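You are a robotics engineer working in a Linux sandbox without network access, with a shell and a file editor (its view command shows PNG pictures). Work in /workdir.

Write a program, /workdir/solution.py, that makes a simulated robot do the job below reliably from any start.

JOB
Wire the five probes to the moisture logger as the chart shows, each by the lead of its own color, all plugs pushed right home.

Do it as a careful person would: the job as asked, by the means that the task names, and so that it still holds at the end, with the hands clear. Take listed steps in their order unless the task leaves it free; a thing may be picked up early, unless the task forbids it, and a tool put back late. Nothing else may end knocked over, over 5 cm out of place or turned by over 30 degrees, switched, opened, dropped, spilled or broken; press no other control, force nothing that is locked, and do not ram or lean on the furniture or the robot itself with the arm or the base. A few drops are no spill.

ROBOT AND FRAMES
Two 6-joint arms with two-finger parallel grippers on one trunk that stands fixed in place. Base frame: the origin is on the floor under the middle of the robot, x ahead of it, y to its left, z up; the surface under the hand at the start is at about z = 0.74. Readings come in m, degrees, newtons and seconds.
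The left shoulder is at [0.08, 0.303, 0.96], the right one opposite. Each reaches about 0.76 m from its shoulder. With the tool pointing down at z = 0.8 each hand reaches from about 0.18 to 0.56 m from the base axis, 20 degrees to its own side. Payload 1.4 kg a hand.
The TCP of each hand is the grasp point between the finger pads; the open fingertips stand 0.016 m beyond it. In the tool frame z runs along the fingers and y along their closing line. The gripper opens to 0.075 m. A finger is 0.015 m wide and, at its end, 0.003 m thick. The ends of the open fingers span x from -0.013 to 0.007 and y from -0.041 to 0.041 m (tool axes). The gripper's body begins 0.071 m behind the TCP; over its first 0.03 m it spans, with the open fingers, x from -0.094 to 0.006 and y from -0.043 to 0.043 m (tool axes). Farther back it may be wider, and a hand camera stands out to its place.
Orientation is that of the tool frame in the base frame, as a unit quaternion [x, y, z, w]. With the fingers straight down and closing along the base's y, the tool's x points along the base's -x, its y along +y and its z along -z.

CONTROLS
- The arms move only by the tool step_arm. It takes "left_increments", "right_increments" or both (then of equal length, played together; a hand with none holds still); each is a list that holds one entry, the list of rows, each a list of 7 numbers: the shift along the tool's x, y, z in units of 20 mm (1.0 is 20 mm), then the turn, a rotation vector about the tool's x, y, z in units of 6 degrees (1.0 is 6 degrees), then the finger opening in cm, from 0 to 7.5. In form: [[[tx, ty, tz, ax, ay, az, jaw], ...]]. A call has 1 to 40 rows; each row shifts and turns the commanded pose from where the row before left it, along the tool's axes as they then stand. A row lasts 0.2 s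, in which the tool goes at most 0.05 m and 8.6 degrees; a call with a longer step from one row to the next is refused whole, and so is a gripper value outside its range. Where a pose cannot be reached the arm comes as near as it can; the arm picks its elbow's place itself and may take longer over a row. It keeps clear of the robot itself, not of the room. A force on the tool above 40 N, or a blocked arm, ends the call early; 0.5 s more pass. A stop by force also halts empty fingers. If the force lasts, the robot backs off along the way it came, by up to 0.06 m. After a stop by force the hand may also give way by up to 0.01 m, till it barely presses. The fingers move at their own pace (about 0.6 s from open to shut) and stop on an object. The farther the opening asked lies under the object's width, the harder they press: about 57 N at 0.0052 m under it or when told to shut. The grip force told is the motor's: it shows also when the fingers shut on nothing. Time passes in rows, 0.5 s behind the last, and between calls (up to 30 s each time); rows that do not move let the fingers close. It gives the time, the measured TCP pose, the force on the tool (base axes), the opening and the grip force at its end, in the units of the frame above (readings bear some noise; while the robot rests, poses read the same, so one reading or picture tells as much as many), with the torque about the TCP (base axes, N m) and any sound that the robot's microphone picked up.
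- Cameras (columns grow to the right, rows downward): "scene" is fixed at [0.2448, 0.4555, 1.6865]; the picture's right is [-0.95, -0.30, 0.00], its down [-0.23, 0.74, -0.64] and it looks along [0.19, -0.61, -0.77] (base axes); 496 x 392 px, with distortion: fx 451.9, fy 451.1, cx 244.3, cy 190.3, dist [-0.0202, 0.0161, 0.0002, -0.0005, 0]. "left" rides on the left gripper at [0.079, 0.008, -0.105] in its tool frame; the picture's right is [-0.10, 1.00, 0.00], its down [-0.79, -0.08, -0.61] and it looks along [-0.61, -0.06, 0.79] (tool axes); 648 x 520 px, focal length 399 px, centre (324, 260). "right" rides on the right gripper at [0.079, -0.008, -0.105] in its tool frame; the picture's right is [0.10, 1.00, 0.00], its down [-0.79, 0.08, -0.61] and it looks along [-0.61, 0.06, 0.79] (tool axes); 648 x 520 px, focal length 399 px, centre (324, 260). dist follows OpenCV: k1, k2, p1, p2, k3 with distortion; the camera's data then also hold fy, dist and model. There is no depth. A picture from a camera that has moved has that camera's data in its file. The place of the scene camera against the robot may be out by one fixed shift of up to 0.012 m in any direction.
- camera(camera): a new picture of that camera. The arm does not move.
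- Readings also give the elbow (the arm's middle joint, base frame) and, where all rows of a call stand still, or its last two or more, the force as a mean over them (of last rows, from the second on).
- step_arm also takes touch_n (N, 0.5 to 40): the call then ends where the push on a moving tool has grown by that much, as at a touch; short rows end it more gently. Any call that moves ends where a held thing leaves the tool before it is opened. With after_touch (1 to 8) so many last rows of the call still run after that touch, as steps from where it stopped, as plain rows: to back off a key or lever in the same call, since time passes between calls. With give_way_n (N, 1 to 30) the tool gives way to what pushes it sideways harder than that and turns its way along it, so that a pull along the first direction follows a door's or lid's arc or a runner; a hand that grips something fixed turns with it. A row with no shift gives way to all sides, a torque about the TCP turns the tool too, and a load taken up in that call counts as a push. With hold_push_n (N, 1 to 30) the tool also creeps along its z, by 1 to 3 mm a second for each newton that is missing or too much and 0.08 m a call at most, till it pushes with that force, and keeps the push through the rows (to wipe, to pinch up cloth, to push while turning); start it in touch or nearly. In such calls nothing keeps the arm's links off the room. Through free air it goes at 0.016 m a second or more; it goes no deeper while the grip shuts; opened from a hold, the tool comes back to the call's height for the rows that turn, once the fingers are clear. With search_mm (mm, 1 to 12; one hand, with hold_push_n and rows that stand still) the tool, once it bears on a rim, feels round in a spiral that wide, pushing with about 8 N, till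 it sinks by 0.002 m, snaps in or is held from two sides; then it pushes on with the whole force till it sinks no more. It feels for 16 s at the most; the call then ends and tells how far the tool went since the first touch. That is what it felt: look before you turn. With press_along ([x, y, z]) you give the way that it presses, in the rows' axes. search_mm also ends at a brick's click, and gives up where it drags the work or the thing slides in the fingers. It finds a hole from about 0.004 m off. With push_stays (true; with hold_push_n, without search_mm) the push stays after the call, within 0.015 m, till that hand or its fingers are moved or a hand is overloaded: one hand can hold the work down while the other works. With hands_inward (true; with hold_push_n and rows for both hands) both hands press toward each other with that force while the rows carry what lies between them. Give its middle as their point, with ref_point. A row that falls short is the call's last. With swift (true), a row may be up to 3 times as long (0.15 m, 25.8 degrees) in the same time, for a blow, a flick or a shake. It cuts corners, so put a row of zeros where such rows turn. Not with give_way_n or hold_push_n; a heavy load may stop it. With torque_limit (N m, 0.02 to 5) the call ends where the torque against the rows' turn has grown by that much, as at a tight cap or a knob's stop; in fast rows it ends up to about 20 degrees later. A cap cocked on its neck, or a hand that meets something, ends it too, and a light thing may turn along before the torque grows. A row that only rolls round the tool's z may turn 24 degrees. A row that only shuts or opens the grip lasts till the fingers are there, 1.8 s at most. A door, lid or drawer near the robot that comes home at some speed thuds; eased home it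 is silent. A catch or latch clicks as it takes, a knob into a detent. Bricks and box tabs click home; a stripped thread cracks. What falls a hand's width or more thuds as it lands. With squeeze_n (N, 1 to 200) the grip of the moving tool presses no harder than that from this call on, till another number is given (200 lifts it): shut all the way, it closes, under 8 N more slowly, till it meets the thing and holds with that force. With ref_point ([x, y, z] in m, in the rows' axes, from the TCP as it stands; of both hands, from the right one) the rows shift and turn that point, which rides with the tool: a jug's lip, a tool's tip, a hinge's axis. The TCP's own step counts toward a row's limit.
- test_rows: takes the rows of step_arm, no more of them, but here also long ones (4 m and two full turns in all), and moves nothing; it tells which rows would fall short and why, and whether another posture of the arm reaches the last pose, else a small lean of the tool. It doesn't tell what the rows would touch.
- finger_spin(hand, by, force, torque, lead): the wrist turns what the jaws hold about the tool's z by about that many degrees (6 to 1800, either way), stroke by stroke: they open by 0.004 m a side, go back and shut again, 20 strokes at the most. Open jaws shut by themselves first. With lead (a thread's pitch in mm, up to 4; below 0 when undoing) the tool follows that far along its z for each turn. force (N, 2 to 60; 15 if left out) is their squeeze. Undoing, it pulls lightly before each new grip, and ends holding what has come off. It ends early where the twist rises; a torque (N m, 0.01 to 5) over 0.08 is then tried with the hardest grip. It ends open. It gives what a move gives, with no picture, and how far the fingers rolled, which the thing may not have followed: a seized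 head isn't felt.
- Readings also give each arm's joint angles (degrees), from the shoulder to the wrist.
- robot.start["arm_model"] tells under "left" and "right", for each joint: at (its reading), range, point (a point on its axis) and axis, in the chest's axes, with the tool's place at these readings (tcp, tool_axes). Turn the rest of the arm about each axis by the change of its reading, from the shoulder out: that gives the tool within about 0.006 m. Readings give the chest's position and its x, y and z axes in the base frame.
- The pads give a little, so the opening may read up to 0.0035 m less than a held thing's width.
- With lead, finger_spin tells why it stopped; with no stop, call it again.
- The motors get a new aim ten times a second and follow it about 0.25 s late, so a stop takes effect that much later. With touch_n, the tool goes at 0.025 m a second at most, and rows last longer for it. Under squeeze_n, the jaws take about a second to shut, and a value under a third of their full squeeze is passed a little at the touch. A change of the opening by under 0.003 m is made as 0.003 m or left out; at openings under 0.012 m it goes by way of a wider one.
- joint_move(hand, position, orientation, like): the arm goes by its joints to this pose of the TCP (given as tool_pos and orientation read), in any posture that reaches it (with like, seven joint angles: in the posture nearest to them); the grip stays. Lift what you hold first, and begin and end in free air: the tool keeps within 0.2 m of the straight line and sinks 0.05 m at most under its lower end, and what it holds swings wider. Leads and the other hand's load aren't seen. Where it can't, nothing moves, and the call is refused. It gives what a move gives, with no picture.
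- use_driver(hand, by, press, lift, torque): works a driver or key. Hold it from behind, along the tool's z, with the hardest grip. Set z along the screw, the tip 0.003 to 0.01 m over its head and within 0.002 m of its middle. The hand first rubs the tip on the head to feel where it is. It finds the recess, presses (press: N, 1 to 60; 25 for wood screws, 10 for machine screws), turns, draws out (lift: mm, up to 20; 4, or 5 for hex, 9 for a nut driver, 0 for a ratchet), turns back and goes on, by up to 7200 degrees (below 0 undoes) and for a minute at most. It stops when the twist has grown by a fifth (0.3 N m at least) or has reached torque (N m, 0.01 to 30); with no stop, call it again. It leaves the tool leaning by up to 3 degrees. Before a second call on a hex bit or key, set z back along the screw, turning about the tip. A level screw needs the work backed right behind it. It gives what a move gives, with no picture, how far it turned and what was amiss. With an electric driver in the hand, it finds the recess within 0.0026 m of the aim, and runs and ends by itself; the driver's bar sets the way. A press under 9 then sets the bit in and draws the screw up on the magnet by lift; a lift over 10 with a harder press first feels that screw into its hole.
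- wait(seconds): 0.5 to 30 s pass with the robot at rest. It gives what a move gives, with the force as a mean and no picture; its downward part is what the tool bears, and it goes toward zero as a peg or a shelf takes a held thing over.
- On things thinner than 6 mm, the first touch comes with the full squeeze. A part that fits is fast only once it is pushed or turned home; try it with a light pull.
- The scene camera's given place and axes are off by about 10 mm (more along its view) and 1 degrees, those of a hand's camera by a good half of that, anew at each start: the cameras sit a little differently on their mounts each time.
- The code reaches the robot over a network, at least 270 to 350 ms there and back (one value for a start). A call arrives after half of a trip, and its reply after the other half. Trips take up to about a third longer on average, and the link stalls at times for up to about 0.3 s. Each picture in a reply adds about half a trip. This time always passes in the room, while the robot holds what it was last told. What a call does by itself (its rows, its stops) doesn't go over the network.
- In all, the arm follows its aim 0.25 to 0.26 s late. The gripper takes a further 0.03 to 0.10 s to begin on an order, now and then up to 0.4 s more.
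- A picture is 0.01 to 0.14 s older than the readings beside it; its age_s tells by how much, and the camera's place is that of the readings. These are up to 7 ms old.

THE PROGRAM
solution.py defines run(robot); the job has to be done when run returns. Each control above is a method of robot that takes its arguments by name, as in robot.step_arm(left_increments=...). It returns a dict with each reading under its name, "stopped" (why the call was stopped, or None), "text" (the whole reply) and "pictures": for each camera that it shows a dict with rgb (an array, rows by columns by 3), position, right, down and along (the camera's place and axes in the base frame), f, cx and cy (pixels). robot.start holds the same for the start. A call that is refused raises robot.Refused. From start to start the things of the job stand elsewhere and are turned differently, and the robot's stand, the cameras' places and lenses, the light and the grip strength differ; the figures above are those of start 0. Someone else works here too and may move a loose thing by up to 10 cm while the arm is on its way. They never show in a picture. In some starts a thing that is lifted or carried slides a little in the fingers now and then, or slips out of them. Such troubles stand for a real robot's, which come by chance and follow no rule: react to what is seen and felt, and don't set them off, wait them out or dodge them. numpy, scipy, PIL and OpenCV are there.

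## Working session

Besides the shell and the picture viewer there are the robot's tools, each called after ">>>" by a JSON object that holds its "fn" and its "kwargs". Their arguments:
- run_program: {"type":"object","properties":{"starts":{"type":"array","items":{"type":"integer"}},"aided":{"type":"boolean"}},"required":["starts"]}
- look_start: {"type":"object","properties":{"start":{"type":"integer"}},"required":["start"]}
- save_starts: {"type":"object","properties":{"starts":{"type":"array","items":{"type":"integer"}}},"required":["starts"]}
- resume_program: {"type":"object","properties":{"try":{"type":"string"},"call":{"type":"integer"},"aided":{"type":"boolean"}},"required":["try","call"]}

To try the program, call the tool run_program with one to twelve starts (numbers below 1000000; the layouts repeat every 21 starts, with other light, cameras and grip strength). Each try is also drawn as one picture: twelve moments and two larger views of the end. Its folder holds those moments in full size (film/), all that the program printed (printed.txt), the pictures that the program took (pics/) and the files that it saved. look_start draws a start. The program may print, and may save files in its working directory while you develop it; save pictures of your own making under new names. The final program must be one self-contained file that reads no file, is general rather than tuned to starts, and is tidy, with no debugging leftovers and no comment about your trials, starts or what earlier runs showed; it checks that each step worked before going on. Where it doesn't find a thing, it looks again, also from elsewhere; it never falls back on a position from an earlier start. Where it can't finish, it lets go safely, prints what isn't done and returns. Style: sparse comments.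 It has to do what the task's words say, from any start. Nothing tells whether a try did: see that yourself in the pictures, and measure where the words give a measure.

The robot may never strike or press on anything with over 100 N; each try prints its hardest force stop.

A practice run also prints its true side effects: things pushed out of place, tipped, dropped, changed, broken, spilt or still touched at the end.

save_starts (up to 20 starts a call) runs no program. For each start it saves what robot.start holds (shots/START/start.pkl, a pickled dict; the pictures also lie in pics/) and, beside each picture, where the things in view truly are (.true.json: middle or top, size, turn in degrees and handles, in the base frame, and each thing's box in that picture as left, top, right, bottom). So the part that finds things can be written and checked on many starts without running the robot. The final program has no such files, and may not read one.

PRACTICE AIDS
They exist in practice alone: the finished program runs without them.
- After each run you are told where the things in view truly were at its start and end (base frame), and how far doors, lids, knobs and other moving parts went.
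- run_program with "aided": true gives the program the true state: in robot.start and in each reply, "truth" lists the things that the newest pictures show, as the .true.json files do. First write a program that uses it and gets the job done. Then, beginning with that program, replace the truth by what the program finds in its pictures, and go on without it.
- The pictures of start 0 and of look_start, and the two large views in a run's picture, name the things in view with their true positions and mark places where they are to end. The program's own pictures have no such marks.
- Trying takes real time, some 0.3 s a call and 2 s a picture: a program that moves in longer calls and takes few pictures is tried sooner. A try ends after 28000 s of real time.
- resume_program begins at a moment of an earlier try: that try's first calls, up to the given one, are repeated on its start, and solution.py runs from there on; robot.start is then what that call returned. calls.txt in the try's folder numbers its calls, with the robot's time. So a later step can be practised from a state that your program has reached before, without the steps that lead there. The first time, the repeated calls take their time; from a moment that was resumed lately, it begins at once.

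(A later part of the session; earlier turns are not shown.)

```bash
cd /workdir && wc -l src/*.py && cat build.sh && cat src/core.py src/dbg.py
```

```text
   186 src/arm.py
   249 src/bench.py
   160 src/core.py
    67 src/dbg.py
    36 src/e20.py
    41 src/e21.py
    15 src/e25.py
   629 src/job.py
    89 src/motion0.py
   363 src/plan.py
   331 src/see.py
   129 src/view.py
  2295 total
#!/bin/bash
cd /workdir; cat src/core.py src/dbg.py src/view.py src/arm.py src/see.py src/bench.py src/plan.py src/job.py $@ > solution.py; python3 -c "import ast;ast.parse(open('solution.py').read())"
import collections
import functools
import itertools

import cv2
import numpy as np
from scipy.optimize import least_squares
from scipy.sparse.csgraph import dijkstra, minimum_spanning_tree
from scipy.spatial import KDTree
from scipy.spatial.transform import Rotation as Rot

UP = np.array([0.0, 0.0, 1.0])
JOINTS = [0, 1, 3, 4, 5, 6]
LAG_RISING = np.radians([0.24, 1.07, 0.72, 0.64, 0.66, 0.53])
LAG_FALLING = np.radians([-0.28, -1.06, -1.1, -0.68, -0.66, -0.58])
BACKLASH = np.radians([0.2, 0, 0, 0, 0, 0])
STIFFNESS = np.array([80.0, 80, 80, 10, 10, 10])
# A finger in sections along the tool's z: z, x of its sloping flank, thickness.
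FINGER = [(0.016, -0.004, 0.003), (0.0, -0.016, 0.006), (-0.03, -0.042, 0.016), (-0.054, -0.094, 0.028)]
FINGERTIPS = np.array([[0.0024, -0.0411, 0.016], [0.0024, 0.0411, 0.016]])

TABLE, PORT_Z, PROBE_TOP, SOCKET_Z = 0.74, 0.7853, 0.79, 0.81
PORT_PITCH, PORT_RADIUS, PORT_SETBACK, SOCKET_RADIUS = 0.0454, 0.0095, 0.004, 0.014
PLUG_RADIUS, PLUG_HALF, PIN_RADIUS, PIN_LENGTH = 0.0065, 0.0142, 0.002, 0.014
MAP_CORNER, MAP_SIZE, MAP_CELL = np.array([0.1, -1.1]), (230, 550), 0.004
CORD_RADIUS, CORD_LENGTH, LEAD_LENGTH, LANE_STEP = 0.002, 0.426, 0.53, 0.025
PINCH, LEVER, HOVER, TRAVEL_Z, HOIST_Z = np.array([-0.001, 0.0, 0.0095]), 0.033, 0.06, 0.89, 1.39
COLOURS = ("blue", "green", "yellow", "white", "red")
ENDS = ("port", "probe")

Lay = collections.namedtuple("Lay", "cost poses roll line", defaults=[None] * 3)
Grasp = collections.namedtuple("Grasp", "cost arm centre axis radius tilt opening angles which", defaults=[None] * 8)


def unit(v):
    v = np.asarray(v, float)
    return v / max(np.linalg.norm(v), 1e-12)


def norm(v):
    return float(np.linalg.norm(v))


def turn(v):
    return cv2.Rodrigues(np.asarray(v, float))[0]


def turn_of(R):
    return Rot.from_matrix(R).as_rotvec()


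def heading(deg):
    return np.array([np.cos(np.radians(deg)), np.sin(np.radians(deg)), 0.0])


def frame(z, x):
    """Axes with the given z and with x as near to the given one as can be."""
    z = unit(z)
    x = unit(x - np.dot(x, z) * z)
    return np.column_stack([x, np.cross(z, x), z])


def wrap(angle):
    return (angle + np.pi) % (2 * np.pi) - np.pi


def flat(v):
    return np.asarray(v, float) * [1, 1, 0]


def at_height(p, z):
    return flat(p) + UP * z


def lengths(v):
    return np.linalg.norm(v, axis=-1)


def other(end):
    return ENDS[end == ENDS[0]]


def shortfall(value, wanted):
    return np.maximum(wanted - value, 0)


def distances(points, others):
    return KDTree(np.vstack([*others, [9, 9, 9]])).query(points)[0]


def circle(radius, count=36):
    angle = np.linspace(0, 2 * np.pi, count, endpoint=False)
    return radius * np.column_stack([np.cos(angle), np.sin(angle), 0 * angle])


def turns(axis, angles):
    return Rot.from_rotvec(np.multiply.outer(np.atleast_1d(angles), axis)).as_matrix()


class Kinematics:
    """A base yaw, three parallel pitch joints, a wrist yaw and a roll."""

    def __init__(self, start, side):
        model = start["arm_model"][side]
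        chest = np.array(start["chest position"])
        self.at = np.radians(model["at"])[JOINTS]
        self.range = np.radians(model["range"])[JOINTS]
        self.point = np.array(model["point"])[JOINTS] + chest
        self.axis = np.array([unit(model["axis"][k]) for k in JOINTS])
        self.tcp = np.array(model["tcp"]) + chest
        self.axes = Rot.from_matrix(np.array(model["tool_axes"]).T).as_matrix()
        wrist = self.point[5] + self.axis[5] * np.dot(self.point[4] - self.point[5], self.axis[5])
        self.wrist = self.axes.T @ (wrist - self.tcp)
        outward = np.cross(self.axis[1], UP)
        self.bearing = np.arctan2(outward[1], outward[0])
        chain = np.vstack([self.point[1:4], wrist]) - self.point[0]
        chain = chain @ outward - 1j * chain[:, 2]
        self.shoulder, self.links = chain[0], np.diff(chain)
        self.range[2] = self.at[2] - np.angle(self.links[1] / self.links[0]) + 0.35, self.range[2, 1] - 0.17
        self.range[4] += 0.2, -0.2
        self.pitch = np.arctan2(-self.axes[2, 2], self.axes[:, 2] @ outward)
        self.yaw = np.arcsin(self.axes[:, 2] @ self.axis[1])
        self.yaw_sign = np.sign(np.cross(self.axis[4], self.axes[:, 2]) @ self.axis[1])

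    def forward(self, q):
        """The tool's position and axes, and a point on each joint's axis."""
        R, t = np.eye(3), np.zeros(3)
        points = np.empty((6, 3))
        for i, d in enumerate(q - self.at):
            points[i] = R @ self.point[i] + t
            R = R @ turn(self.axis[i] * d)
            t = points[i] - R @ self.point[i]
        return R @ self.tcp + t, R @ self.axes, points

    def inverse(self, p, R):
        """Joint angles for one pose or many; the elbow is straight where the arm is too short."""
        single = np.ndim(R) == 2 and np.ndim(p) == 1
        R = np.reshape(R, (-1, 3, 3))
        w = p + R @ self.wrist - self.point[0]
        R = np.broadcast_to(R, (len(w), 3, 3))
        z = R[:, :, 2]
        bearing = np.arctan2(w[:, 1], w[:, 0])
        c, s = np.cos(bearing), np.sin(bearing)
        pitch = wrap(np.arctan2(-z[:, 2], z[:, 0] * c + z[:, 1] * s) - self.pitch)
        upper, fore, last = self.links
        span = np.hypot(w[:, 0], w[:, 1]) - 1j * w[:, 2] - self.shoulder - last * np.exp(1j * pitch)
        cosine = (abs(span) ** 2 - abs(upper) ** 2 - abs(fore) ** 2) / (2 * abs(upper * fore))
        elbow = np.arccos(np.clip(cosine, -1, 1)) - np.angle(fore / upper)
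        lift = np.angle(span / (upper + fore * np.exp(1j * elbow)))
        yaw = (np.arcsin(np.clip(z[:, 1] * c - z[:, 0] * s, -1, 1)) - self.yaw) * self.yaw_sign
        swivel = wrap(bearing - self.bearing)
        rest = (turns(UP, swivel) @ turns(self.axis[1], pitch) @ turns(self.axis[4], yaw)).transpose(0, 2, 1)
        roll = Rot.from_matrix(rest @ R @ self.axes.T).as_rotvec() @ self.axis[5]
        q = np.column_stack([swivel * self.axis[0, 2], lift, elbow, pitch - lift - elbow, yaw, roll])
        q = wrap(q + self.at)
        return q[0] if single else q

    def margin(self, q):
        """Degrees to the nearest joint stop; a straight elbow and a sideways wrist count as stops."""
        return np.degrees(np.minimum(q - self.range[:, 0], self.range[:, 1] - q)).min(axis=-1)


import os, pickle, time
np.set_printoptions(precision=1,suppress=True,linewidth=250)
_LOG=open('log.txt','w') if not globals().get('OFFLINE') else None
_N=[0,0]
PARAM=eval(open('/workdir/param').read().strip() or '{}') if not globals().get('OFFLINE') else {}
RESUME=PARAM.get('resume')
VIEWS=[]
TRUTH={}
def log(*a):
    print(*a,file=_LOG,flush=True)
class Spy:
    def __init__(s,robot): s.r=robot; s.start=robot.start; s.Refused=robot.Refused
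    def __getattr__(s,name):
        def f(**k):
            _N[0]+=1
            if _N[0]>PARAM.get('limit',1500): raise SystemError('limit')
            r=getattr(s.r,name)(**k)
            if name=='step_arm': _N[1]=_N[0]
            if name=='camera' and k['camera']!='scene':
                s.last=r; TRUTH['now']=r.get('truth',[]); TRUTH['pic']=r['pictures'][k['camera']]
            return r
        return f
def trace(x,reply=None):
    if reply is None:
        x.n=_N[0]; x.truth=TRUTH.get('now'); x.picture=TRUTH.get('pic')
        VIEWS.append(dict(n=x.n,side=x.arm.side,opening=x.opening,errors=x.arm.errors.copy(),truth=x.truth,q=x.q,held=x.held,picture={k:v for k,v in x.picture.items() if k!='rgb'}))
        log(f'#{_N[0]} pic',x.arm.side,'p',x.p*1000)
    else:
        extra=[l for l in reply['text'].split('\n') if not any(w in l[:24] for w in ('t:','_tool_pos','_orientation','_ft_','_opening','_finger','_joint','_elbow','chest','_mean','joints allow','stops so')) or l.startswith('stopped')]
        log(f'#{_N[0]}',x.side,'t',reply['t'],'p',1000*x.pose()[0],'lag',np.degrees(x.kin.inverse(*x.aim)-x.q),'F',np.array(reply[x.side+'_ft_force']),'open',round(x.opening*1000,1),reply[x.side+'_finger_force'],'elbow',reply[x.side+'_joint angles'][3],round(np.degrees(x.q[2]),1),extra or '')
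def dump(job):
    pickle.dump(dict(views=VIEWS,start={k:v for k,v in job.robot.start.items()},errors={a.side:a.errors for a in job.arms},mounts={a.side:a.mount for a in job.arms},bench={k:v for k,v in job.bench.__dict__.items()}),open('state.pkl','wb'))
def true_plugs(view,colour):
    out=[]
    for t in view.truth or []:
        if t['name']==colour+' probe plug': out.append(t)
    return out
def true_held(view,colour):
    T=true_plugs(view,colour)
    if not T: return ''
    t=min(T,key=lambda t:norm(np.array(t['centre'])-view.p))
    return f"true {t['centre']} tilt {t['tilt']} yaw {t['yaw']}"
def checkpoint(job):
    log('CHECKPOINT',_N[1])
    pickle.dump(dict(start=dict(job.robot.start),n=_N[1],busy=job.busy and job.busy.side,bench=job.bench.__dict__,arms=[{k:v for k,v in a.__dict__.items() if k not in ('robot','kin')} for a in job.arms]),open(f'ck{_N[1]}.pkl','wb'))
def restore(robot):
    S=pickle.load(open(RESUME,'rb')); spy=Spy(robot); spy.start=S['start']; job=Job(spy); _N[0]=_N[1]=S['n']
    job.bench.__dict__.update(S['bench'])
    for a,d in zip(job.arms,S['arms']):
        a.__dict__.update(d)
        if a.side==S['busy']: job.busy=a
    return job
def true_alpha(view,colour):
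    T=true_plugs(view,colour)
    if not T: return ''
    t=min(T,key=lambda t:norm(np.array(t['centre'])-view.p))
    A=np.arange(-30,130,0.5); ax=np.column_stack([np.sin(np.radians(A)),0*A,np.cos(np.radians(A))])
    tilt=np.degrees(np.arccos(-(ax@view.R.T)[:,2])); tilt=np.minimum(tilt,180-tilt); e=abs(tilt-t['tilt'])
    k=[i for i in range(1,len(A)-1) if e[i]<=e[i-1] and e[i]<e[i+1] and e[i]<3]
    return 'TRUE '+'/'.join('%.0f'%A[i] for i in k)
def true_all(view,colour,job):
    T=view.truth or []
    lg=[t for t in T if 'logger' in t['name']]
    if lg and view.arm is job.nearest(job.bench.ports()[2]): TRUTH['off']=flat(job.bench.boxes()[0][0]-lg[0]['centre'])
    return 'TRUE '+' '.join(str((np.array(t['centre'])+TRUTH.get('off',0))*1000)+str(t['tilt']) for t in true_plugs(view,colour))
```

```bash
cd /workdir && cat src/view.py src/arm.py
```

```text
class View:
    """A picture of a hand camera, placed by that arm's calibration."""

    def __init__(self, picture, arm):
        self.arm, self.q, self.opening, self.held = arm, arm.q + arm.slack, arm.opening, arm.held
        self.rgb = np.ascontiguousarray(picture["rgb"][..., :3])
        self.focal, self.centre = float(picture["f"]), np.array([picture["cx"], picture["cy"]], float)
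        self.size = np.array(self.rgb.shape[1::-1])
        self.tone = np.log(cv2.GaussianBlur(self.rgb.astype(np.float32), (0, 0), 0.7) + 8)
        self.warm, self.cool = self.tone[..., 0] - self.tone[..., 1], self.tone[..., 2] - self.tone[..., 1]
        self.bright = self.tone.max(axis=2)
        self.table = (self.warm < -0.17) & (self.cool > -0.3) & (self.cool < 0.12)
        self.level = np.median(self.bright[self.table]) if self.table.any() else 4.5
        self.place()

    def place(self):
        self.p, self.R = self.arm.pose(self.q)
        self.origin, self.axes = self.arm.eye(self.p, self.R)
        hidden = np.zeros(self.rgb.shape[:2], np.uint8)
        parts = [[(x, y, z) for x in (0.007, -0.094) for y in (-0.09, 0.09) for z in (-0.054, -0.1)]]
        for sign in (-1, 1):
            cuts = [[(x, sign * (self.opening / 2 + y), z) for x in (0.007, flank) for y in (0, thick + 0.002)]
                    for z, flank, thick in FINGER]
            parts += [a + b for a, b in zip(cuts, cuts[1:])]
        if self.held is not None:
            tip, axis = self.held[:2]
            ring = circle(1.0, 12) @ frame(axis, np.array([0.0, 1, 0])).T
            for radius, ends in ((PIN_RADIUS, (0, PIN_LENGTH)), (PLUG_RADIUS, (PIN_LENGTH, 0.06))):
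                parts.append(np.vstack([tip - end * axis + radius * ring for end in ends]))
        for part in parts:
            cv2.fillConvexPoly(hidden, cv2.convexHull(np.int32(self.project(self.p + np.array(part) @ self.R.T))), 1)
        self.free = cv2.dilate(hidden, np.ones((5, 5), np.uint8)) == 0

    def project(self, points):
        c = (points - self.origin) @ self.axes
        return c[..., :2] / np.maximum(c[..., 2:], 1e-3) * self.focal + self.centre

    def rays(self, uv):
        return (np.asarray(uv, float) - self.centre) / self.focal @ self.axes[:, :2].T + self.axes[:, 2]

    def on_plane(self, uv, z):
        d = self.rays(uv)
        return self.origin + d * (z - self.origin[2]) / np.minimum(d[..., 2:], -1e-3)

    def inside(self, uv, margin=0):
        return np.all((uv >= margin) & (uv < self.size - 1 - margin), axis=-1)

    def shows(self, points):
        uv = self.project(points)
        return self.inside(uv, 2) & (sample(self.free, uv) > 0.5)

    def shade(self, colour):
        """An image that is above zero where the picture has that colour."""
        warm, cool = self.warm, self.cool
        if colour == "white":
            terms = [0.2 - abs(warm), 0.2 - abs(cool + 0.04), self.bright - self.level - 0.2]
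        else:
            terms = {"blue": [cool - 0.25], "green": [-cool - 0.3, -warm - 0.25], "red": [warm - 0.45, cool + 0.45],
                     "yellow": [-cool - 0.42, warm + 0.2, 0.27 - warm],
                     "wood": [warm - 0.15, -cool - 0.15]}[colour]
        return np.min(terms, axis=0)

    def tint(self, colour):
        """An image that goes evenly from 0 on the table to about 1 on a lead of that colour."""
        if colour == "white":
            return 0.8 * (self.bright - self.level) + 1.2 * (self.warm + 0.37)
        if colour == "red":
            return (self.warm + 0.37) / 1.4
        return (self.cool + 0.06) / {"blue": 0.65, "green": -0.55, "yellow": -0.8}[colour]

    def from_above(self, z, cell=0.001):
        """Points of a level grid under the camera, and where each lies in the picture."""
        half = 1.25 * max(self.origin[2] - z, 0.02)
        steps = np.arange(-half, half, cell)
        points = np.dstack(np.meshgrid(steps, steps, [0.0], indexing="ij")) + at_height(self.origin, z)
        return points, self.project(points)


def camera_axes(picture):
    return Rot.from_matrix(np.column_stack([picture[k] for k in ("right", "down", "along")])).as_matrix()


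def sample(image, uv):
    places = np.clip(uv, -9, 9999).astype(np.float32).reshape(-1, 2)
    grid = np.resize(places, (max(-(-len(places) // 1000), 1), 1000, 2))
    out = cv2.remap(np.float32(image), grid, None, cv2.INTER_LINEAR, borderMode=cv2.BORDER_REPLICATE)
    return out.reshape((-1,) + image.shape[2:])[:len(places)].reshape(np.shape(uv)[:-1] + image.shape[2:])


def peaks(score, least, size):
    score = np.float32(score)
    return np.nonzero((score > least) & (score == cv2.dilate(score, np.ones((size, size), np.uint8))))


def hoop(*radii):
    n = max(radii)
    kernel = np.zeros((2 * n + 1, 2 * n + 1), np.uint8)
    for radius in radii:
        kernel[tuple(np.rint(circle(radius, 24)[:, :2].T + n).astype(int))] = 1
    return kernel


def fit_outline(view, image, outline, x, spread, reaches=(6, 3, 2), least=0.1):
    """Move a model until its outline lies on edges of the image.

    outline(x) gives points of the outline and points just outside them, where the image is lower;
    spread is how far each of the model's numbers may be off. Returns x and which points lie on an edge.
    """
    x = first = np.array(x, float)
    for reach in reaches:
        uv, outer = (view.project(points) for points in outline(x))
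        normal = (outer - uv) / np.maximum(lengths(outer - uv), 1e-9)[:, None]
        steps = np.arange(-reach - 1, reach + 1.01, 0.5)
        profile = sample(image, uv[:, None] + steps[:, None] * normal[:, None])
        drop = profile[:, :-4] - profile[:, 4:]
        weight = np.maximum(drop - 0.7 * drop.max(axis=1, keepdims=True), 0) ** 2 + 1e-12
        weight *= np.abs(np.arange(drop.shape[1]) - drop.argmax(axis=1)[:, None]) <= 3
        shift = weight @ steps[2:-2] / weight.sum(axis=1)
        seen = (drop.max(axis=1) > least) & view.inside(uv, 3)
        edge = np.sum(uv * normal, axis=1) + shift

        def misses(y):
            return np.sum(view.project(outline(y)[0]) * normal, axis=1) - edge

        x = least_squares(lambda y: np.r_[misses(y)[seen], (y - first) / spread], x, x_scale=spread,
                          loss="cauchy", f_scale=max(0.6, reach / 4), max_nfev=12).x
    return x, seen & (np.abs(misses(x)) < 1.0)


class Arm:
    """One arm. Its poses are true ones: the readings as corrected by the calibration."""

    def __init__(self, robot, side):
        self.robot, self.side = robot, side
        self.sign = 1 if side == "left" else -1
        self.kin = Kinematics(robot.start, side)
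        self.base = flat(self.kin.point[0])
        self.errors, self.slack, self.snapped = np.zeros(15), np.zeros(6), False
        self.read(robot.start)
        self.aim = self.told
        self.jaw, self.mount, self.held, self.tether = 7.5, None, None, None

    def read(self, reply):
        side = self.side
        self.told = np.array(reply[side + "_tool_pos"]), Rot.from_quat(reply[side + "_orientation"]).as_matrix()
        self.q = self.kin.inverse(*self.told)
        self.flipped = np.radians(reply[side + "_joint angles"][3]) < self.kin.range[2, 0] - 0.35
        self.opening = reply[side + "_opening"]
        self.snapped = self.snapped or "snap" in reply["text"]

    def pose(self, q=None):
        p, R, _ = self.kin.forward((self.q + self.slack if q is None else q) + self.errors[:6])
        return p + self.errors[12:], R

    def eye(self, p, R):
        return p + R @ (self.mount[0] + self.errors[6:9]), R @ turn(self.errors[9:12]) @ self.mount[1]

    def joints(self, p, R):
        return self.kin.inverse(p - self.errors[12:], R) - self.errors[:6]

    def margin(self, p, R):
        return self.kin.margin(self.joints(p, R))

    def upright(self, p, toward, lean=0.0):
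        """Fingers down, the camera to one side, then leant so that the fingers point away from the base."""
        return turn(np.cross(unit(flat(p) - self.base), UP) * np.radians(lean)) @ frame(-UP, toward)

    def look(self):
        picture = self.robot.camera(camera=self.side)["pictures"][self.side]
        if self.mount is None:
            p, R = self.told
            self.mount = R.T @ (picture["position"] - p), R.T @ camera_axes(picture)
        view = View(picture, self)
        trace(view)
        return view

    def play(self, track, rest=2, **options):
        """Command a row of joint angles, as finely as the rows ask. False if the arm was stopped."""
        poses, last = [], self.kin.inverse(*self.aim)
        for q in track:
            probe = [self.kin.forward(last + (q - last) * u)[:2] for u in np.linspace(0, 1, 9)]
            need = max(max(norm(b[0] - a[0]) / 0.036, np.degrees(norm(turn_of(a[1].T @ b[1]))) / 7)
                       for a, b in zip(probe, probe[1:]))
            count = max(int(np.ceil(8 * need)), 1)
            poses += [self.kin.forward(last + (q - last) * k / count)[:2] for k in range(1, count + 1)]
            last = q
        poses += (poses[-1:] or [self.aim]) * rest
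        for k in range(0, len(poses), 40):
            rows = []
            for p, R in poses[k:k + 40]:
                shift, spin = self.aim[1].T @ (p - self.aim[0]), np.degrees(turn_of(self.aim[1].T @ R))
                rows.append([float(v) for v in (*shift / 0.02, *spin / 6, self.jaw)])
                self.aim = p, R
            reply = self.robot.step_arm(**{self.side + "_increments": [rows]}, **options)
            self.read(reply)
            trace(self, reply)
            lag = self.kin.inverse(*self.aim) - self.q
            self.slack = np.where(abs(lag) > np.radians(0.15), -BACKLASH * np.sign(lag), self.slack)
            if reply["stopped"] or "out of reach" in reply["text"] or self.flipped:
                self.settle()
                return False
        return True

    def settle(self):
        """Make the commanded pose known again, with the elbow up, after a call that ended early."""
        q = np.clip(self.q, *self.kin.range.T)
        p, R = self.aim = self.kin.forward(q)[:2]
        try:
            self.read(self.robot.joint_move(hand=self.side, position=p.tolist(), like=np.insert(np.degrees(q), 2, 0).tolist(),
                                            orientation=Rot.from_matrix(R).as_quat().tolist()))
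        except self.robot.Refused as refusal:
            log('! refused', refusal)
            self.aim = self.told

    def leading(self, track):
        """The aims that bring the joints, which lag by their friction, along a track."""
        aims, q, aim = [], self.q + self.slack, self.kin.inverse(*self.aim)
        for target in track:
            moves = np.abs(target - q) > np.radians(0.08)
            aim = np.where(moves, target + np.where(target > q, LAG_RISING + BACKLASH, LAG_FALLING - BACKLASH), aim)
            q = np.where(moves, target, q)
            aims.append(aim)
        return aims

    def line(self, start, end, step):
        (p0, R0), (p1, R1) = start, end
        spin = turn_of(R0.T @ R1)
        count = int(np.ceil(max(norm(p1 - p0) / step, np.degrees(norm(spin)) / 6, 1)))
        return [(p0 + (p1 - p0) * k / count, R0 @ turn(spin * k / count)) for k in range(1, count + 1)]

    def follow(self, poses, rest=2):
        track = [self.joints(*pose) for pose in poses]
        return self.play(self.leading([q for q in track if self.kin.margin(q) > -3]), rest)

    def move(self, p, R=None, step=0.025, rest=2):
        now = self.pose()
        return self.follow(self.line(now, (p, now[1] if R is None else R), step), rest)

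    def travel(self, p, R):
        """Go up, across above all that stands on the table, and down; higher where a held lead would hang slack."""
        def raised(p, R):
            rise = max(TRAVEL_Z - hand_at(p, R, self.opening)[:, 2].min(), 0)
            lifts = [rise]
            if self.tether is not None:
                taut = self.tether[2] + np.sqrt(max(0.3 ** 2 - norm(flat(p - self.tether)) ** 2, 0))
                lifts = np.linspace(max(min(taut, 1.06) - p[2], rise), rise, 4)
            inward = unit(self.base - flat(p))
            places = np.array([p + lift * UP + k * rise * inward for k in np.arange(0, 1.01, 0.1) for lift in lifts])
            return places[np.minimum(self.margin(places, R), 2).argmax()], R

        now = self.pose()
        first, last = raised(*now), raised(p, R)
        track = np.linspace(self.joints(*first), self.joints(*last), 40)
        if self.kin.margin(track[-1]) < -3:
            return False
        count = np.degrees(np.abs(track[-1] - track[0]) * [1.5, 1.5, 1.5, 1, 1, 1]).max() / 6
        across = [raised(*self.pose(q)) for q in np.linspace(track[0], track[-1], int(count) + 2)[1:]]
        return self.follow(self.line(now, first, 0.03) + across + self.line(last, (p, R), 0.025))

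    def inch(self, step, rows=1):
        """Turn joints by small angles against their friction; the others get an aim that leaves them where they are."""
        lag = np.where(step > 0, LAG_RISING, LAG_FALLING)
        lead = (self.kin.inverse(*self.aim) - self.q) / lag
        lead = lag * np.where(lead > 0.4, np.minimum(lead, 2), 0.9)
        aim = np.where(abs(step) > 0.001, step + lead + BACKLASH * np.sign(step) + self.slack, (LAG_RISING + LAG_FALLING) / 2)
        return self.play([self.q + aim - step * rest for rest in np.linspace(0, 1, rows)[::-1]])

    def tip(self, pose=None):
        """The tip of the held plug, or else of the fingers."""
        p, R = pose or self.pose()
        return p + R @ (FINGERTIPS.mean(axis=0) if self.held is None else self.held[0])

    def jacobian(self):
        p, R, points = self.kin.forward(self.q)
        axes = np.array([turn_of(self.kin.forward(self.q + 1e-3 * step)[1] @ R.T) for step in np.eye(6)]) / 1e-3
        return np.cross(axes, self.tip((p, R)) - points).T

    def rise(self, height):
        """Move the tip up or down by the shoulder alone, along an arc that friction cannot bend."""
        z = self.tip()[2]
        self.inch(np.eye(6)[1] * height / self.jacobian()[2, 1])
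        return self.tip()[2] - z

    def touch_down(self, z, known):
        """Lower the held tip onto a surface at about that height, or at just that height if it is known."""
        self.rise(z - 0.003 - self.tip()[2])
        for _ in range(6):
            if (known and self.tip()[2] < z + 0.0006) or self.rise(-0.004) > -0.002:
                break

    def steer(self, target):
        """Move the held tip by the wrist alone onto the shoulder's arc through the target."""
        for _ in range(4):
            step, jacobian = np.zeros(6), self.jacobian()
            step[3:5] = np.linalg.solve(jacobian[:, [1, 3, 4]], target - self.tip())[1:]
            log('  steer', np.degrees(step[3:5] * 10))
            if norm(jacobian @ step) < 0.0004:
                break
            self.inch(np.clip(step, -0.04, 0.04), 4)

    def press(self, force, rows=1, q=None):
        """Aim the joints so far beyond where they stand that the held tip bears with this force."""
        spring = force @ self.jacobian() / STIFFNESS
        q = self.q if q is None else q
        aim = q + spring + np.clip(2 * spring + 10 * (q - self.q), LAG_FALLING, LAG_RISING)
        return self.play(np.linspace(self.kin.inverse(*self.aim), aim, rows + 1)[1:], 1)

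    def grip(self, jaw, rest=1, **options):
        self.jaw = jaw
        return self.play([], rest, **options)

    def holds(self, radius):
        return abs(self.opening - 2 * radius + 0.001) < 0.0022
```

```bash
cd /workdir && cat src/see.py
```

```text
def find_fingertips(views):
    """The pixels of the open fingertips: what is never table in any of the pictures is finger."""
    warm = np.min([cv2.GaussianBlur(view.warm, (0, 0), 0.8) for view in views], axis=0)
    tips = []
    for left, root in ((150, 130), (370, 470)):
        part = warm[150:300, left:left + 130]
        mask = np.uint8(part > (np.median(part[:15]) + np.median(warm[310:340, root:root + 30])) / 2)
        count, labels, stats, _ = cv2.connectedComponentsWithStats(
            cv2.morphologyEx(mask, cv2.MORPH_OPEN, np.ones((3, 3))))
        if count < 2:
            return None
        v, u = np.nonzero(labels == 1 + stats[1:, 4].argmax())
        tips.append([left + u[v < v.min() + 5].mean(), 150 + v.min()])
    tips = np.array(tips)
    return tips if tips[:, 1].min() > 152 and 180 < norm(tips[0] - tips[1]) < 285 else None


def find_rings(view):
    """The pixels of the middles of the free ports: grey discs on black."""
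    points, uv = view.from_above(PORT_Z)
    grey = view.tone.mean(axis=2)
    plan = sample(grey, uv)
    score = cv2.erode(plan * view.shows(points), hoop(6)) - cv2.dilate(plan, hoop(13))
    found = []
    for centre in points[peaks(cv2.GaussianBlur(score, (0, 0), 1), 0.2, 15)]:
        def outline(x):
            stretch = np.array([[1 + x[2], x[4], 0], [x[4], 1 + x[3], 0], [0, 0, 1]])
            return [centre + flat(x[:3]) + circle(PORT_RADIUS * k) @ stretch for k in (1, 1.01)]

        x, good = fit_outline(view, grey, outline, np.zeros(5), np.array([0.005, 0.005, 0.2, 0.2, 0.1]), (4, 2))
        if good.mean() > 0.75:
            found.append(view.project(centre + flat(x[:3])))
    return np.reshape(found, (-1, 2))


def find_sockets(view):
    """The colour and the pixel of each free socket: an evenly coloured disc with a dark hole."""
    points, uv = view.from_above(SOCKET_Z)
    plan = sample(view.bright, uv)
    low, high = cv2.erode(plan, hoop(6, 10)), cv2.dilate(plan, hoop(6, 10))
    depth = np.maximum(low - cv2.GaussianBlur(plan, (0, 0), 0.8), 0) * (high - low < 0.3) * view.shows(points)
    found = []
    for i, j in zip(*peaks(depth, 0.12, 15)):
        rim = view.project(points[i, j] + circle(0.008, 12))
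        colours = [c for c in COLOURS if np.mean(sample(view.shade(c), rim) > 0) > 0.8]
        near = np.s_[max(i - 3, 0):i + 4, max(j - 3, 0):j + 4]
        if colours:
            found.append((colours[0], np.average(uv[near].reshape(-1, 2), axis=0, weights=depth[near].ravel())))
    return found


def row_of_ports(points):
    """Which of the points are five in a row at the ports' pitch, from the robot's left to its right."""
    for first, last in itertools.permutations(points, 2):
        if first[1] > last[1] and abs(norm(last - first) / (4 * PORT_PITCH) - 1) < 0.15:
            gaps = lengths(np.linspace(first, last, 5)[:, None] - points)
            if gaps.min(axis=1).max() < 0.006:
                return gaps.argmin(axis=1)
    return None


def marks_on(view, centre, axis, along, across=(0,)):
    """Pixels of a grid, given in mm along and across rods, as these face the camera."""
    side = np.cross(axis, centre - view.origin)
    side /= lengths(side)[..., None]
    grid = np.array(list(itertools.product(along, across))) / 1000
    return view.project(centre[..., None, :] + grid[:, :1] * axis[..., None, :] + grid[:, 1:] * side[..., None, :])


def plug_likeness(view, colour, centre, axis):
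    """How well the body of a plug at each of these poses fills a patch of its colour: up to 2."""
    tint = view.tint(colour)
    core = marks_on(view, centre, axis, (-10, -5, 0, 5, 10))
    full = np.maximum(sample(tint, core).mean(axis=-1, keepdims=True), 0.6)

    def share(along, across):
        return np.clip(3 * sample(tint, marks_on(view, centre, axis, along, across)) / full - 1, 0, 1).mean(axis=-1)

    body = share((-12, -6, 0, 6, 12), (-4.5, 0, 4.5)) * np.minimum(
        1.6 * np.mean(sample(view.shade(colour), core) > 0, axis=-1), 1)
    return body + 0.5 * (1 - share((-10, 0, 10), (-9, 9))) + 0.5 * (1 - share((-19, 19), (-5, 5)))


def cylinder_outline(view, centre, axis, radius, half, ends=(-1, 1)):
    sight = centre - view.origin
    across = unit(np.cross(axis, sight))
    bulge = np.cross(axis, across) * np.sign(sight @ axis)
    edge = [(centre + s * half * axis + k * radius * across, k * across)
            for s in np.linspace(-0.85, 0.85, 8) for k in (-1, 1)]
    edge += [(centre + k * half * axis + radius * (np.cos(a) * across + k * np.sin(a) * bulge), k * axis)
             for a in np.radians(np.linspace(40, 140, 8)) for k in ends]
    points, outward = np.array(edge).transpose(1, 0, 2)
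    return points, points + 1e-4 * outward


def find_plugs(view, colour, bench, z=TABLE + PLUG_RADIUS):
    """The middle, the heading of the pin and the score of each plug that lies level at that height."""
    tint = view.tint(colour)
    width = cv2.distanceTransform(np.uint8((view.shade(colour) > -0.05) & (tint > 0.45)), cv2.DIST_L2, 5)
    v, u = peaks(width * view.free, 2, 3)
    points = view.on_plane(np.column_stack([u, v]), z)
    depth = (points - view.origin) @ view.axes[:, 2]
    radius = width[v, u] * depth / view.focal
    points = points[(radius > 0.0036) & (radius < 0.016) & (depth < 0.5) & bench.in_sight(view, points)][:1500]
    axes = circle(1.0, 36)
    centres = points[:, None, None] + np.array([-0.005, 0, 0.005])[:, None, None] * axes
    centres, axes = centres.reshape(-1, 3), np.broadcast_to(axes, centres.shape).reshape(-1, 3)
    score = plug_likeness(view, colour, centres, axes)
    centres, axes, score = centres[score > 1.5], axes[score > 1.5], score[score > 1.5]
    relief, body, pin = (sample(view.bright, marks_on(view, centres, axes, along))
                         for along in ((-22, -20, -18), (-5, 0, 5), (20, 22, 24)))
    score += 0.5 * np.clip((np.minimum(body.mean(axis=1), pin.mean(axis=1)) - relief.min(axis=1)) / 0.8, 0, 1)
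    if colour == "white":
        score -= np.maximum(0.4 - sample(view.table, marks_on(view, centres, axes, (-15, 0, 15), (-13, 13))).mean(axis=1), 0)
    found = []
    while len(score) and score.max() > 2.2 and len(found) < 4:
        centre, axis = centres[score.argmax()], axes[score.argmax()]

        def plug(x):
            return centre + flat(x[:3]) + x[3] * (view.origin - centre) / (view.origin - centre)[2], turn(UP * x[2]) @ axis

        x, good = fit_outline(view, np.clip(tint, 0.1, 0.9),
                              lambda x: cylinder_outline(view, *plug(x), PLUG_RADIUS, PLUG_HALF),
                              np.zeros(4), np.array([0.003, 0.003, 0.15, 0.006]), (5, 3, 2))
        if good.mean() > 0.36 and view.shows(centre + np.outer([-0.022, 0, 0.022], axis)).all():
            found.append((centre + flat(x[:3]), plug(x)[1], score.max(), good.mean()))
        offset = centres - centre
        score[(abs(offset @ axis) < 0.028) & (abs(offset @ np.cross(UP, axis)) < 0.01)] = 0
    return found


def merge_plugs(views, colour, bench):
    """The plugs that these pictures agree on, the surest first."""
    seen = [(centre, axis, (score - 2.1) * (0.3 + edges) * (unit(view.origin - centre)[2] / norm(view.origin - centre)) ** 2)
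            for view in views for centre, axis, score, edges in find_plugs(view, colour, bench)]
    centres, axes, weights = (np.array(part) for part in zip(*seen)) if seen else np.zeros((3, 0))
    plugs = []
    while weights.any() and len(plugs) < 2:
        close = lengths(centres[:, None] - centres) < 0.012
        group = close[(close @ weights).argmax()]
        best = (weights * group).argmax()
        plugs.append((centres[best], axes[best] * np.sign((weights * group) @ axes @ axes[best])))
        weights[group] = 0
    return plugs


def cord_mask(view, colour):
    """The pixels of thin lines of that colour."""
    shade = view.shade(colour)
    image, least = (view.bright, 0.3) if colour == "white" else (shade, 0.1)
    thin = cv2.morphologyEx(image, cv2.MORPH_TOPHAT, cv2.getStructuringElement(cv2.MORPH_ELLIPSE, (15, 15))) > least
    return cv2.morphologyEx(np.uint8(thin & (shade > 0.02) & view.free), cv2.MORPH_OPEN, np.ones((2, 2)))


def find_cord(views, colour, bench, top=0.93, least=1.0):
    """Points of a cord in space: on each ray through it, the place that the other pictures agree on."""
    masks = [cord_mask(view, colour) for view in views]
    gaps = [cv2.distanceTransform(1 - mask, cv2.DIST_L2, 5) for mask in masks]
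    cloud = [np.zeros((0, 3))]
    for view, mask in zip(views, masks):
        uv = np.argwhere(mask)[np.argsort(-cv2.GaussianBlur(np.float32(mask), (0, 0), 2)[mask > 0]), ::-1]
        uv = uv[np.unique(uv // 5, axis=0, return_index=True)[1]]
        points = view.on_plane(uv[:, None], np.arange(TABLE - 0.004, top, 0.003)[:, None])
        others = [(second, gap) for second, gap in zip(views, gaps) if second is not view]
        fits = [second.shows(points) * np.maximum(
            1 - sample(gap, second.project(points)) * lengths(points - second.origin) / second.focal / 0.004, -1)
            for second, gap in others]
        score = sum((np.maximum(fit, 0) for fit in fits), 0 * points[..., 0])
        likely = score > 0.8 * least
        for (second, _), fit in zip(others, fits):
            score[likely] += np.minimum(fit[likely], 0) * bench.in_sight(second, points[likely])
        score[likely] *= bench.in_sight(view, points[likely])
        score[:, 1:-1] = (score[:, :-2] + 2 * score[:, 1:-1] + score[:, 2:]) / 4
        best = points[np.arange(len(uv)), score.argmax(axis=1)]
        cloud.append(best[(score.max(axis=1) > least) & (lengths(best - view.origin) < 0.6)])
    return np.vstack(cloud)


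def trace_cord(cloud, anchor):
    """The points of a cloud that make up one cord, its direction at each, and the way along it to each.

    The way counts from the anchor, or without one from an end.
    """
    nodes, axes, tree = [], [], KDTree(cloud)
    for point in cloud[np.unique(np.rint(cloud / 0.006), axis=0, return_index=True)[1]]:
        near = cloud[tree.query_ball_point(point, 0.014)]
        spread, directions = np.linalg.eigh(np.cov(near.T)) if len(near) > 9 else (np.zeros(3), None)
        if spread[2] > max(3 * spread[1], 0.005 ** 2):
            axes.append(directions[:, 2])
            nodes.append(near.mean(axis=0) + axes[-1] * (axes[-1] @ (point - near.mean(axis=0))))
    if len(nodes) < 5:
        return np.zeros((0, 3)), np.zeros((0, 3)), np.zeros(0)
    count, nodes = len(nodes), np.array(nodes + [anchor] * (anchor is not None))
    gaps = lengths(nodes[:, None] - nodes)
    links = np.where(gaps < 0.014, gaps, minimum_spanning_tree(gaps * (gaps < (0.05 if anchor is None else 0.1))).toarray())
    ways = dijkstra(links, directed=False)
    ways[ways > CORD_LENGTH + 0.04] = -1
    way = ways[ways.max(axis=1).argmax() if anchor is None else -1, :count]
    return nodes[:count][way >= 0], np.array(axes)[way >= 0], way[way >= 0]


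def cord_shift(view, colour, points, across):
    """How far these points of a cord must move across to lie on it in the picture, or None if it is not there."""
    shifts = np.arange(-0.018, 0.0181, 0.0005)
    uv = view.project(points + np.multiply.outer(shifts, across)[:, None])
    score = sample(cv2.GaussianBlur(np.float32(cord_mask(view, colour)), (0, 0), 2), uv).mean(axis=1) - 12 * abs(shifts)
    return shifts[score.argmax()] if score.max() > 0.25 else None


def crowding(view, centre, axis):
    """How much of the room for a finger beside a plug is taken up by cords."""
    grid = np.array(list(itertools.product(np.linspace(-0.011, 0.007, 7), np.linspace(0.009, 0.017, 5), [0])))
    marks = at_height(centre, TABLE + CORD_RADIUS) + np.array([grid, grid * [1, -1, 1]]) @ frame(UP, axis).T
    beside = abs((marks - centre) @ unit(np.cross(axis, centre - view.origin))) > PLUG_RADIUS + 0.002
    cords = np.max([cord_mask(view, colour) for colour in COLOURS], axis=0)
    return np.mean(sample(cords, view.project(marks)) * beside, axis=1).max()


def read_chart(view):
    """The index of each colour's port. The rows run from port 1 down to port 5, each led by a disc of its colour."""
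    coloured, discs = [colour for colour in COLOURS if colour != "white"], []
    for colour in coloured:
        width = cv2.distanceTransform(np.uint8((view.shade(colour) > 0) & view.free), cv2.DIST_L2, 5)
        v, u = peaks(cv2.GaussianBlur(width, (0, 0), 1.5), 5, 15)
        discs.append(sorted(zip(u, v, width[v, u]), key=lambda disc: -disc[2])[:5])
    best = -np.inf, None
    for choice in map(np.array, itertools.product(*discs)):
        rays, radius = view.rays(choice[:, :2]), choice[:, 2].mean()
        order = np.argsort(-rays[:, 2] / lengths(rays))
        for gap in range(5) if choice[:, 2].min() > 0.75 * radius else ():
            rows = np.delete(np.arange(5), gap)
            step, first = np.polyfit(rows, choice[order, :2], 1)
            if lengths(first + np.outer(rows, step) - choice[order, :2]).max() < 0.3 * radius < norm(step) / 7 < radius / 2:
                white = sample(view.tone.min(axis=2), first + gap * step + circle(0.5 * radius, 12)[:, :2]).min()
                if white > best[0]:
                    best = white, {"white": gap, **{coloured[k]: int(row) for k, row in zip(order, rows)}}
    return best[1]


def held_likeness(view, colour, centre, axis):
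    """How well the edges of the body, the strain relief and the pin lie on edges of the picture."""
    across = np.cross(axis, centre - view.origin)
    across /= lengths(across)[:, None]
    near = np.cross(axis, across)
    tail_first = np.sum(axis * (centre - view.origin), axis=1) > 0

    def drop(image, inner, outer, angles):
        marks = [(a, r * np.cos(t), r * np.sin(t)) for a, r in (inner, outer) for t in np.radians(angles)]
        values = sample(image, view.project(centre[:, None] + np.array(marks) / 1000 @ np.stack([axis, near, across], axis=1)))
        return values[:, :len(angles)] - values[:, len(angles):]

    def fit(edges):
        return sum(weight * np.tanh(drop(*edge) / scale).mean(axis=1) for *edge, scale, weight in edges)

    tint, light = np.clip(view.tint(colour), 0, 1), np.log(np.exp(view.bright) - 5)
    arc, wide = np.arange(-50, 51, 20), np.arange(-90, 91, 30)
    from_behind = [(tint, (13.5, 6.5), (14.9, 6.5), arc, 0.4, 3), (light, (-13.8, 4.5), (-14.8, 3.6), arc, 0.7, 2),
                   (light, (-24.2, 2.3), (-22.8, 2.6), wide, 0.7, 1.5)]
    from_ahead = [(tint, (13.5, 6.5), (14.9, 6.5), 180 + arc, 0.4, 3), (tint, (-13.5, 6.5), (-14.9, 6.5), arc, 0.4, 2),
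                  (light, (-24.2, 2.3), (-22.8, 2.6), wide, 0.7, 1.5)]
    sides = [(tint, (a, 6), (a, 7), (-90, 90), 0.4, 0.7) for a in (-8, 0, 6, 12)]
    sides += [(light, (a, r + 0.5), (a, r - 0.5), (-90, 90), 0.7, 0.5) for a, r in ((-19, 3.3), (-22.5, 2.8))]
    pin = np.hstack([drop(view.tone, *edge) for edge in (((28, 0), (29.4, 0), (0,)), ((27.2, 1), (28.3, 1.8), (-90, 90)),
                                                         ((25, 1.5), (25, 2.5), (-90, 90)))])
    return np.where(tail_first, fit(from_behind), fit(from_ahead) - 0.5) + fit(sides) + 1.5 * np.tanh(lengths(pin) / 0.4).mean(axis=1)


def find_held(view, colour, least=-10, most=120):
    """The tip, the axis (in the tool's axes) and the score of a plug held between these angles to the fingers, or None."""
    def plugs(x):
        axis = np.column_stack([np.sin(x[:, 0]), 0 * x[:, 0], np.cos(x[:, 0])])
        return PINCH + x[:, 1:2] * axis + x[:, 2:] * [0, 1, 0], axis

    def best(*ranges):
        x = np.array(list(itertools.product(*ranges)))
        centre, axis = plugs(x)
        score = held_likeness(view, colour, view.p + centre @ view.R.T, axis @ view.R.T)
        return x[score > score.max() - 0.02].mean(axis=0), score.max()

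    angles, shifts = np.radians(np.arange(least, most + 1)), np.arange(-0.009, 0.013, 0.0003)
    x, _ = best(angles[::3], shifts[::2], [-0.0006, 0.0006])
    x, _ = best(x[:1], x[1:2], np.linspace(-0.0015, 0.0015, 21))
    x, score = best(angles, shifts, x[2:])
    (centre,), (axis,) = plugs(x[None])
    log('  held', view.n, colour, 'alpha', np.degrees(x[0]).round(1), x[1:3] * 1000, 'score', np.round(score, 1), true_alpha(view, colour))
    return (centre + (PLUG_HALF + PIN_LENGTH) * axis, axis, score) if score > 6.7 else None


def angle_of(plug):
    return np.degrees(np.arctan2(plug[1][0], plug[1][2]))


def level_grid(centre, yaw, half, cell):
    a, b = np.meshgrid(*(np.arange(-round(h / cell), round(h / cell) + 1) * cell for h in half), indexing="ij")
    return centre + a[..., None] * heading(yaw) + b[..., None] * heading(yaw + 90)


def pattern(view, points, window=True):
    """The fine detail that a picture shows on a level grid, and how far each place of it counts."""
    plan = sample(view.tone, view.project(points))
    seen = cv2.GaussianBlur(np.float32(cv2.erode(np.uint8(view.shows(points)), np.ones((7, 7))) * window), (0, 0), 1.5)
    detail = cv2.GaussianBlur(plan, (0, 0), 1) - cv2.GaussianBlur(plan, (0, 0), 2.5)
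    return detail * (seen / np.hypot(lengths(detail), 0.08))[..., None], seen


def match(wide, patch):
    """How well a pattern fits in a wider one, and by how many cells it then lies off the middle."""
    def product(a, b):
        return cv2.matchTemplate(np.float32(a), np.float32(b), cv2.TM_CCORR)

    energy = np.sum(patch[0] ** 2, axis=2)
    shared = product(wide[1] ** 2, energy) + 0.1 * energy.sum()
    score = product(wide[0], patch[0]) / np.sqrt(shared * (abs(product(np.sum(wide[0] ** 2, axis=2), patch[1] ** 2)) + 0.1 * shared))
    i, j = np.add(np.unravel_index(score[1:-1, 1:-1].argmax(), np.subtract(score.shape, 2)), 1)
    fine = [np.clip((c - a) / max(4 * b - 2 * a - 2 * c, 1e-9), -1, 1) for a, b, c in (score[i - 1:i + 2, j], score[i, j - 1:j + 2])]
    return score[i, j], np.array([i, j]) + fine - np.array(score.shape) // 2


def find_hole(view, guess, reach):
    """The middle of the dark spot nearest to the guess, on the guess's level, or None."""
    points = level_grid(guess, 0, (reach + 0.004,) * 2, 0.0003)
    plan = cv2.GaussianBlur(sample(view.bright, view.project(points)), (0, 0), 1)
    seen = cv2.erode(np.uint8(view.shows(points)), hoop(9)) * (lengths(points - guess) < reach)
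    depth = (cv2.erode(plan, hoop(9)) - cv2.dilate(plan, hoop(1, 3))) * seen
    if depth.max() < 0.25:
        return None
    near = lengths(points - points[np.unravel_index(depth.argmax(), depth.shape)]) < 0.0028
    dark = np.maximum(np.median(plan[near]) / 2 + plan[near].min() / 2 + 0.1 - plan[near], 0)
    return np.average(points[near], axis=0, weights=dark)
```

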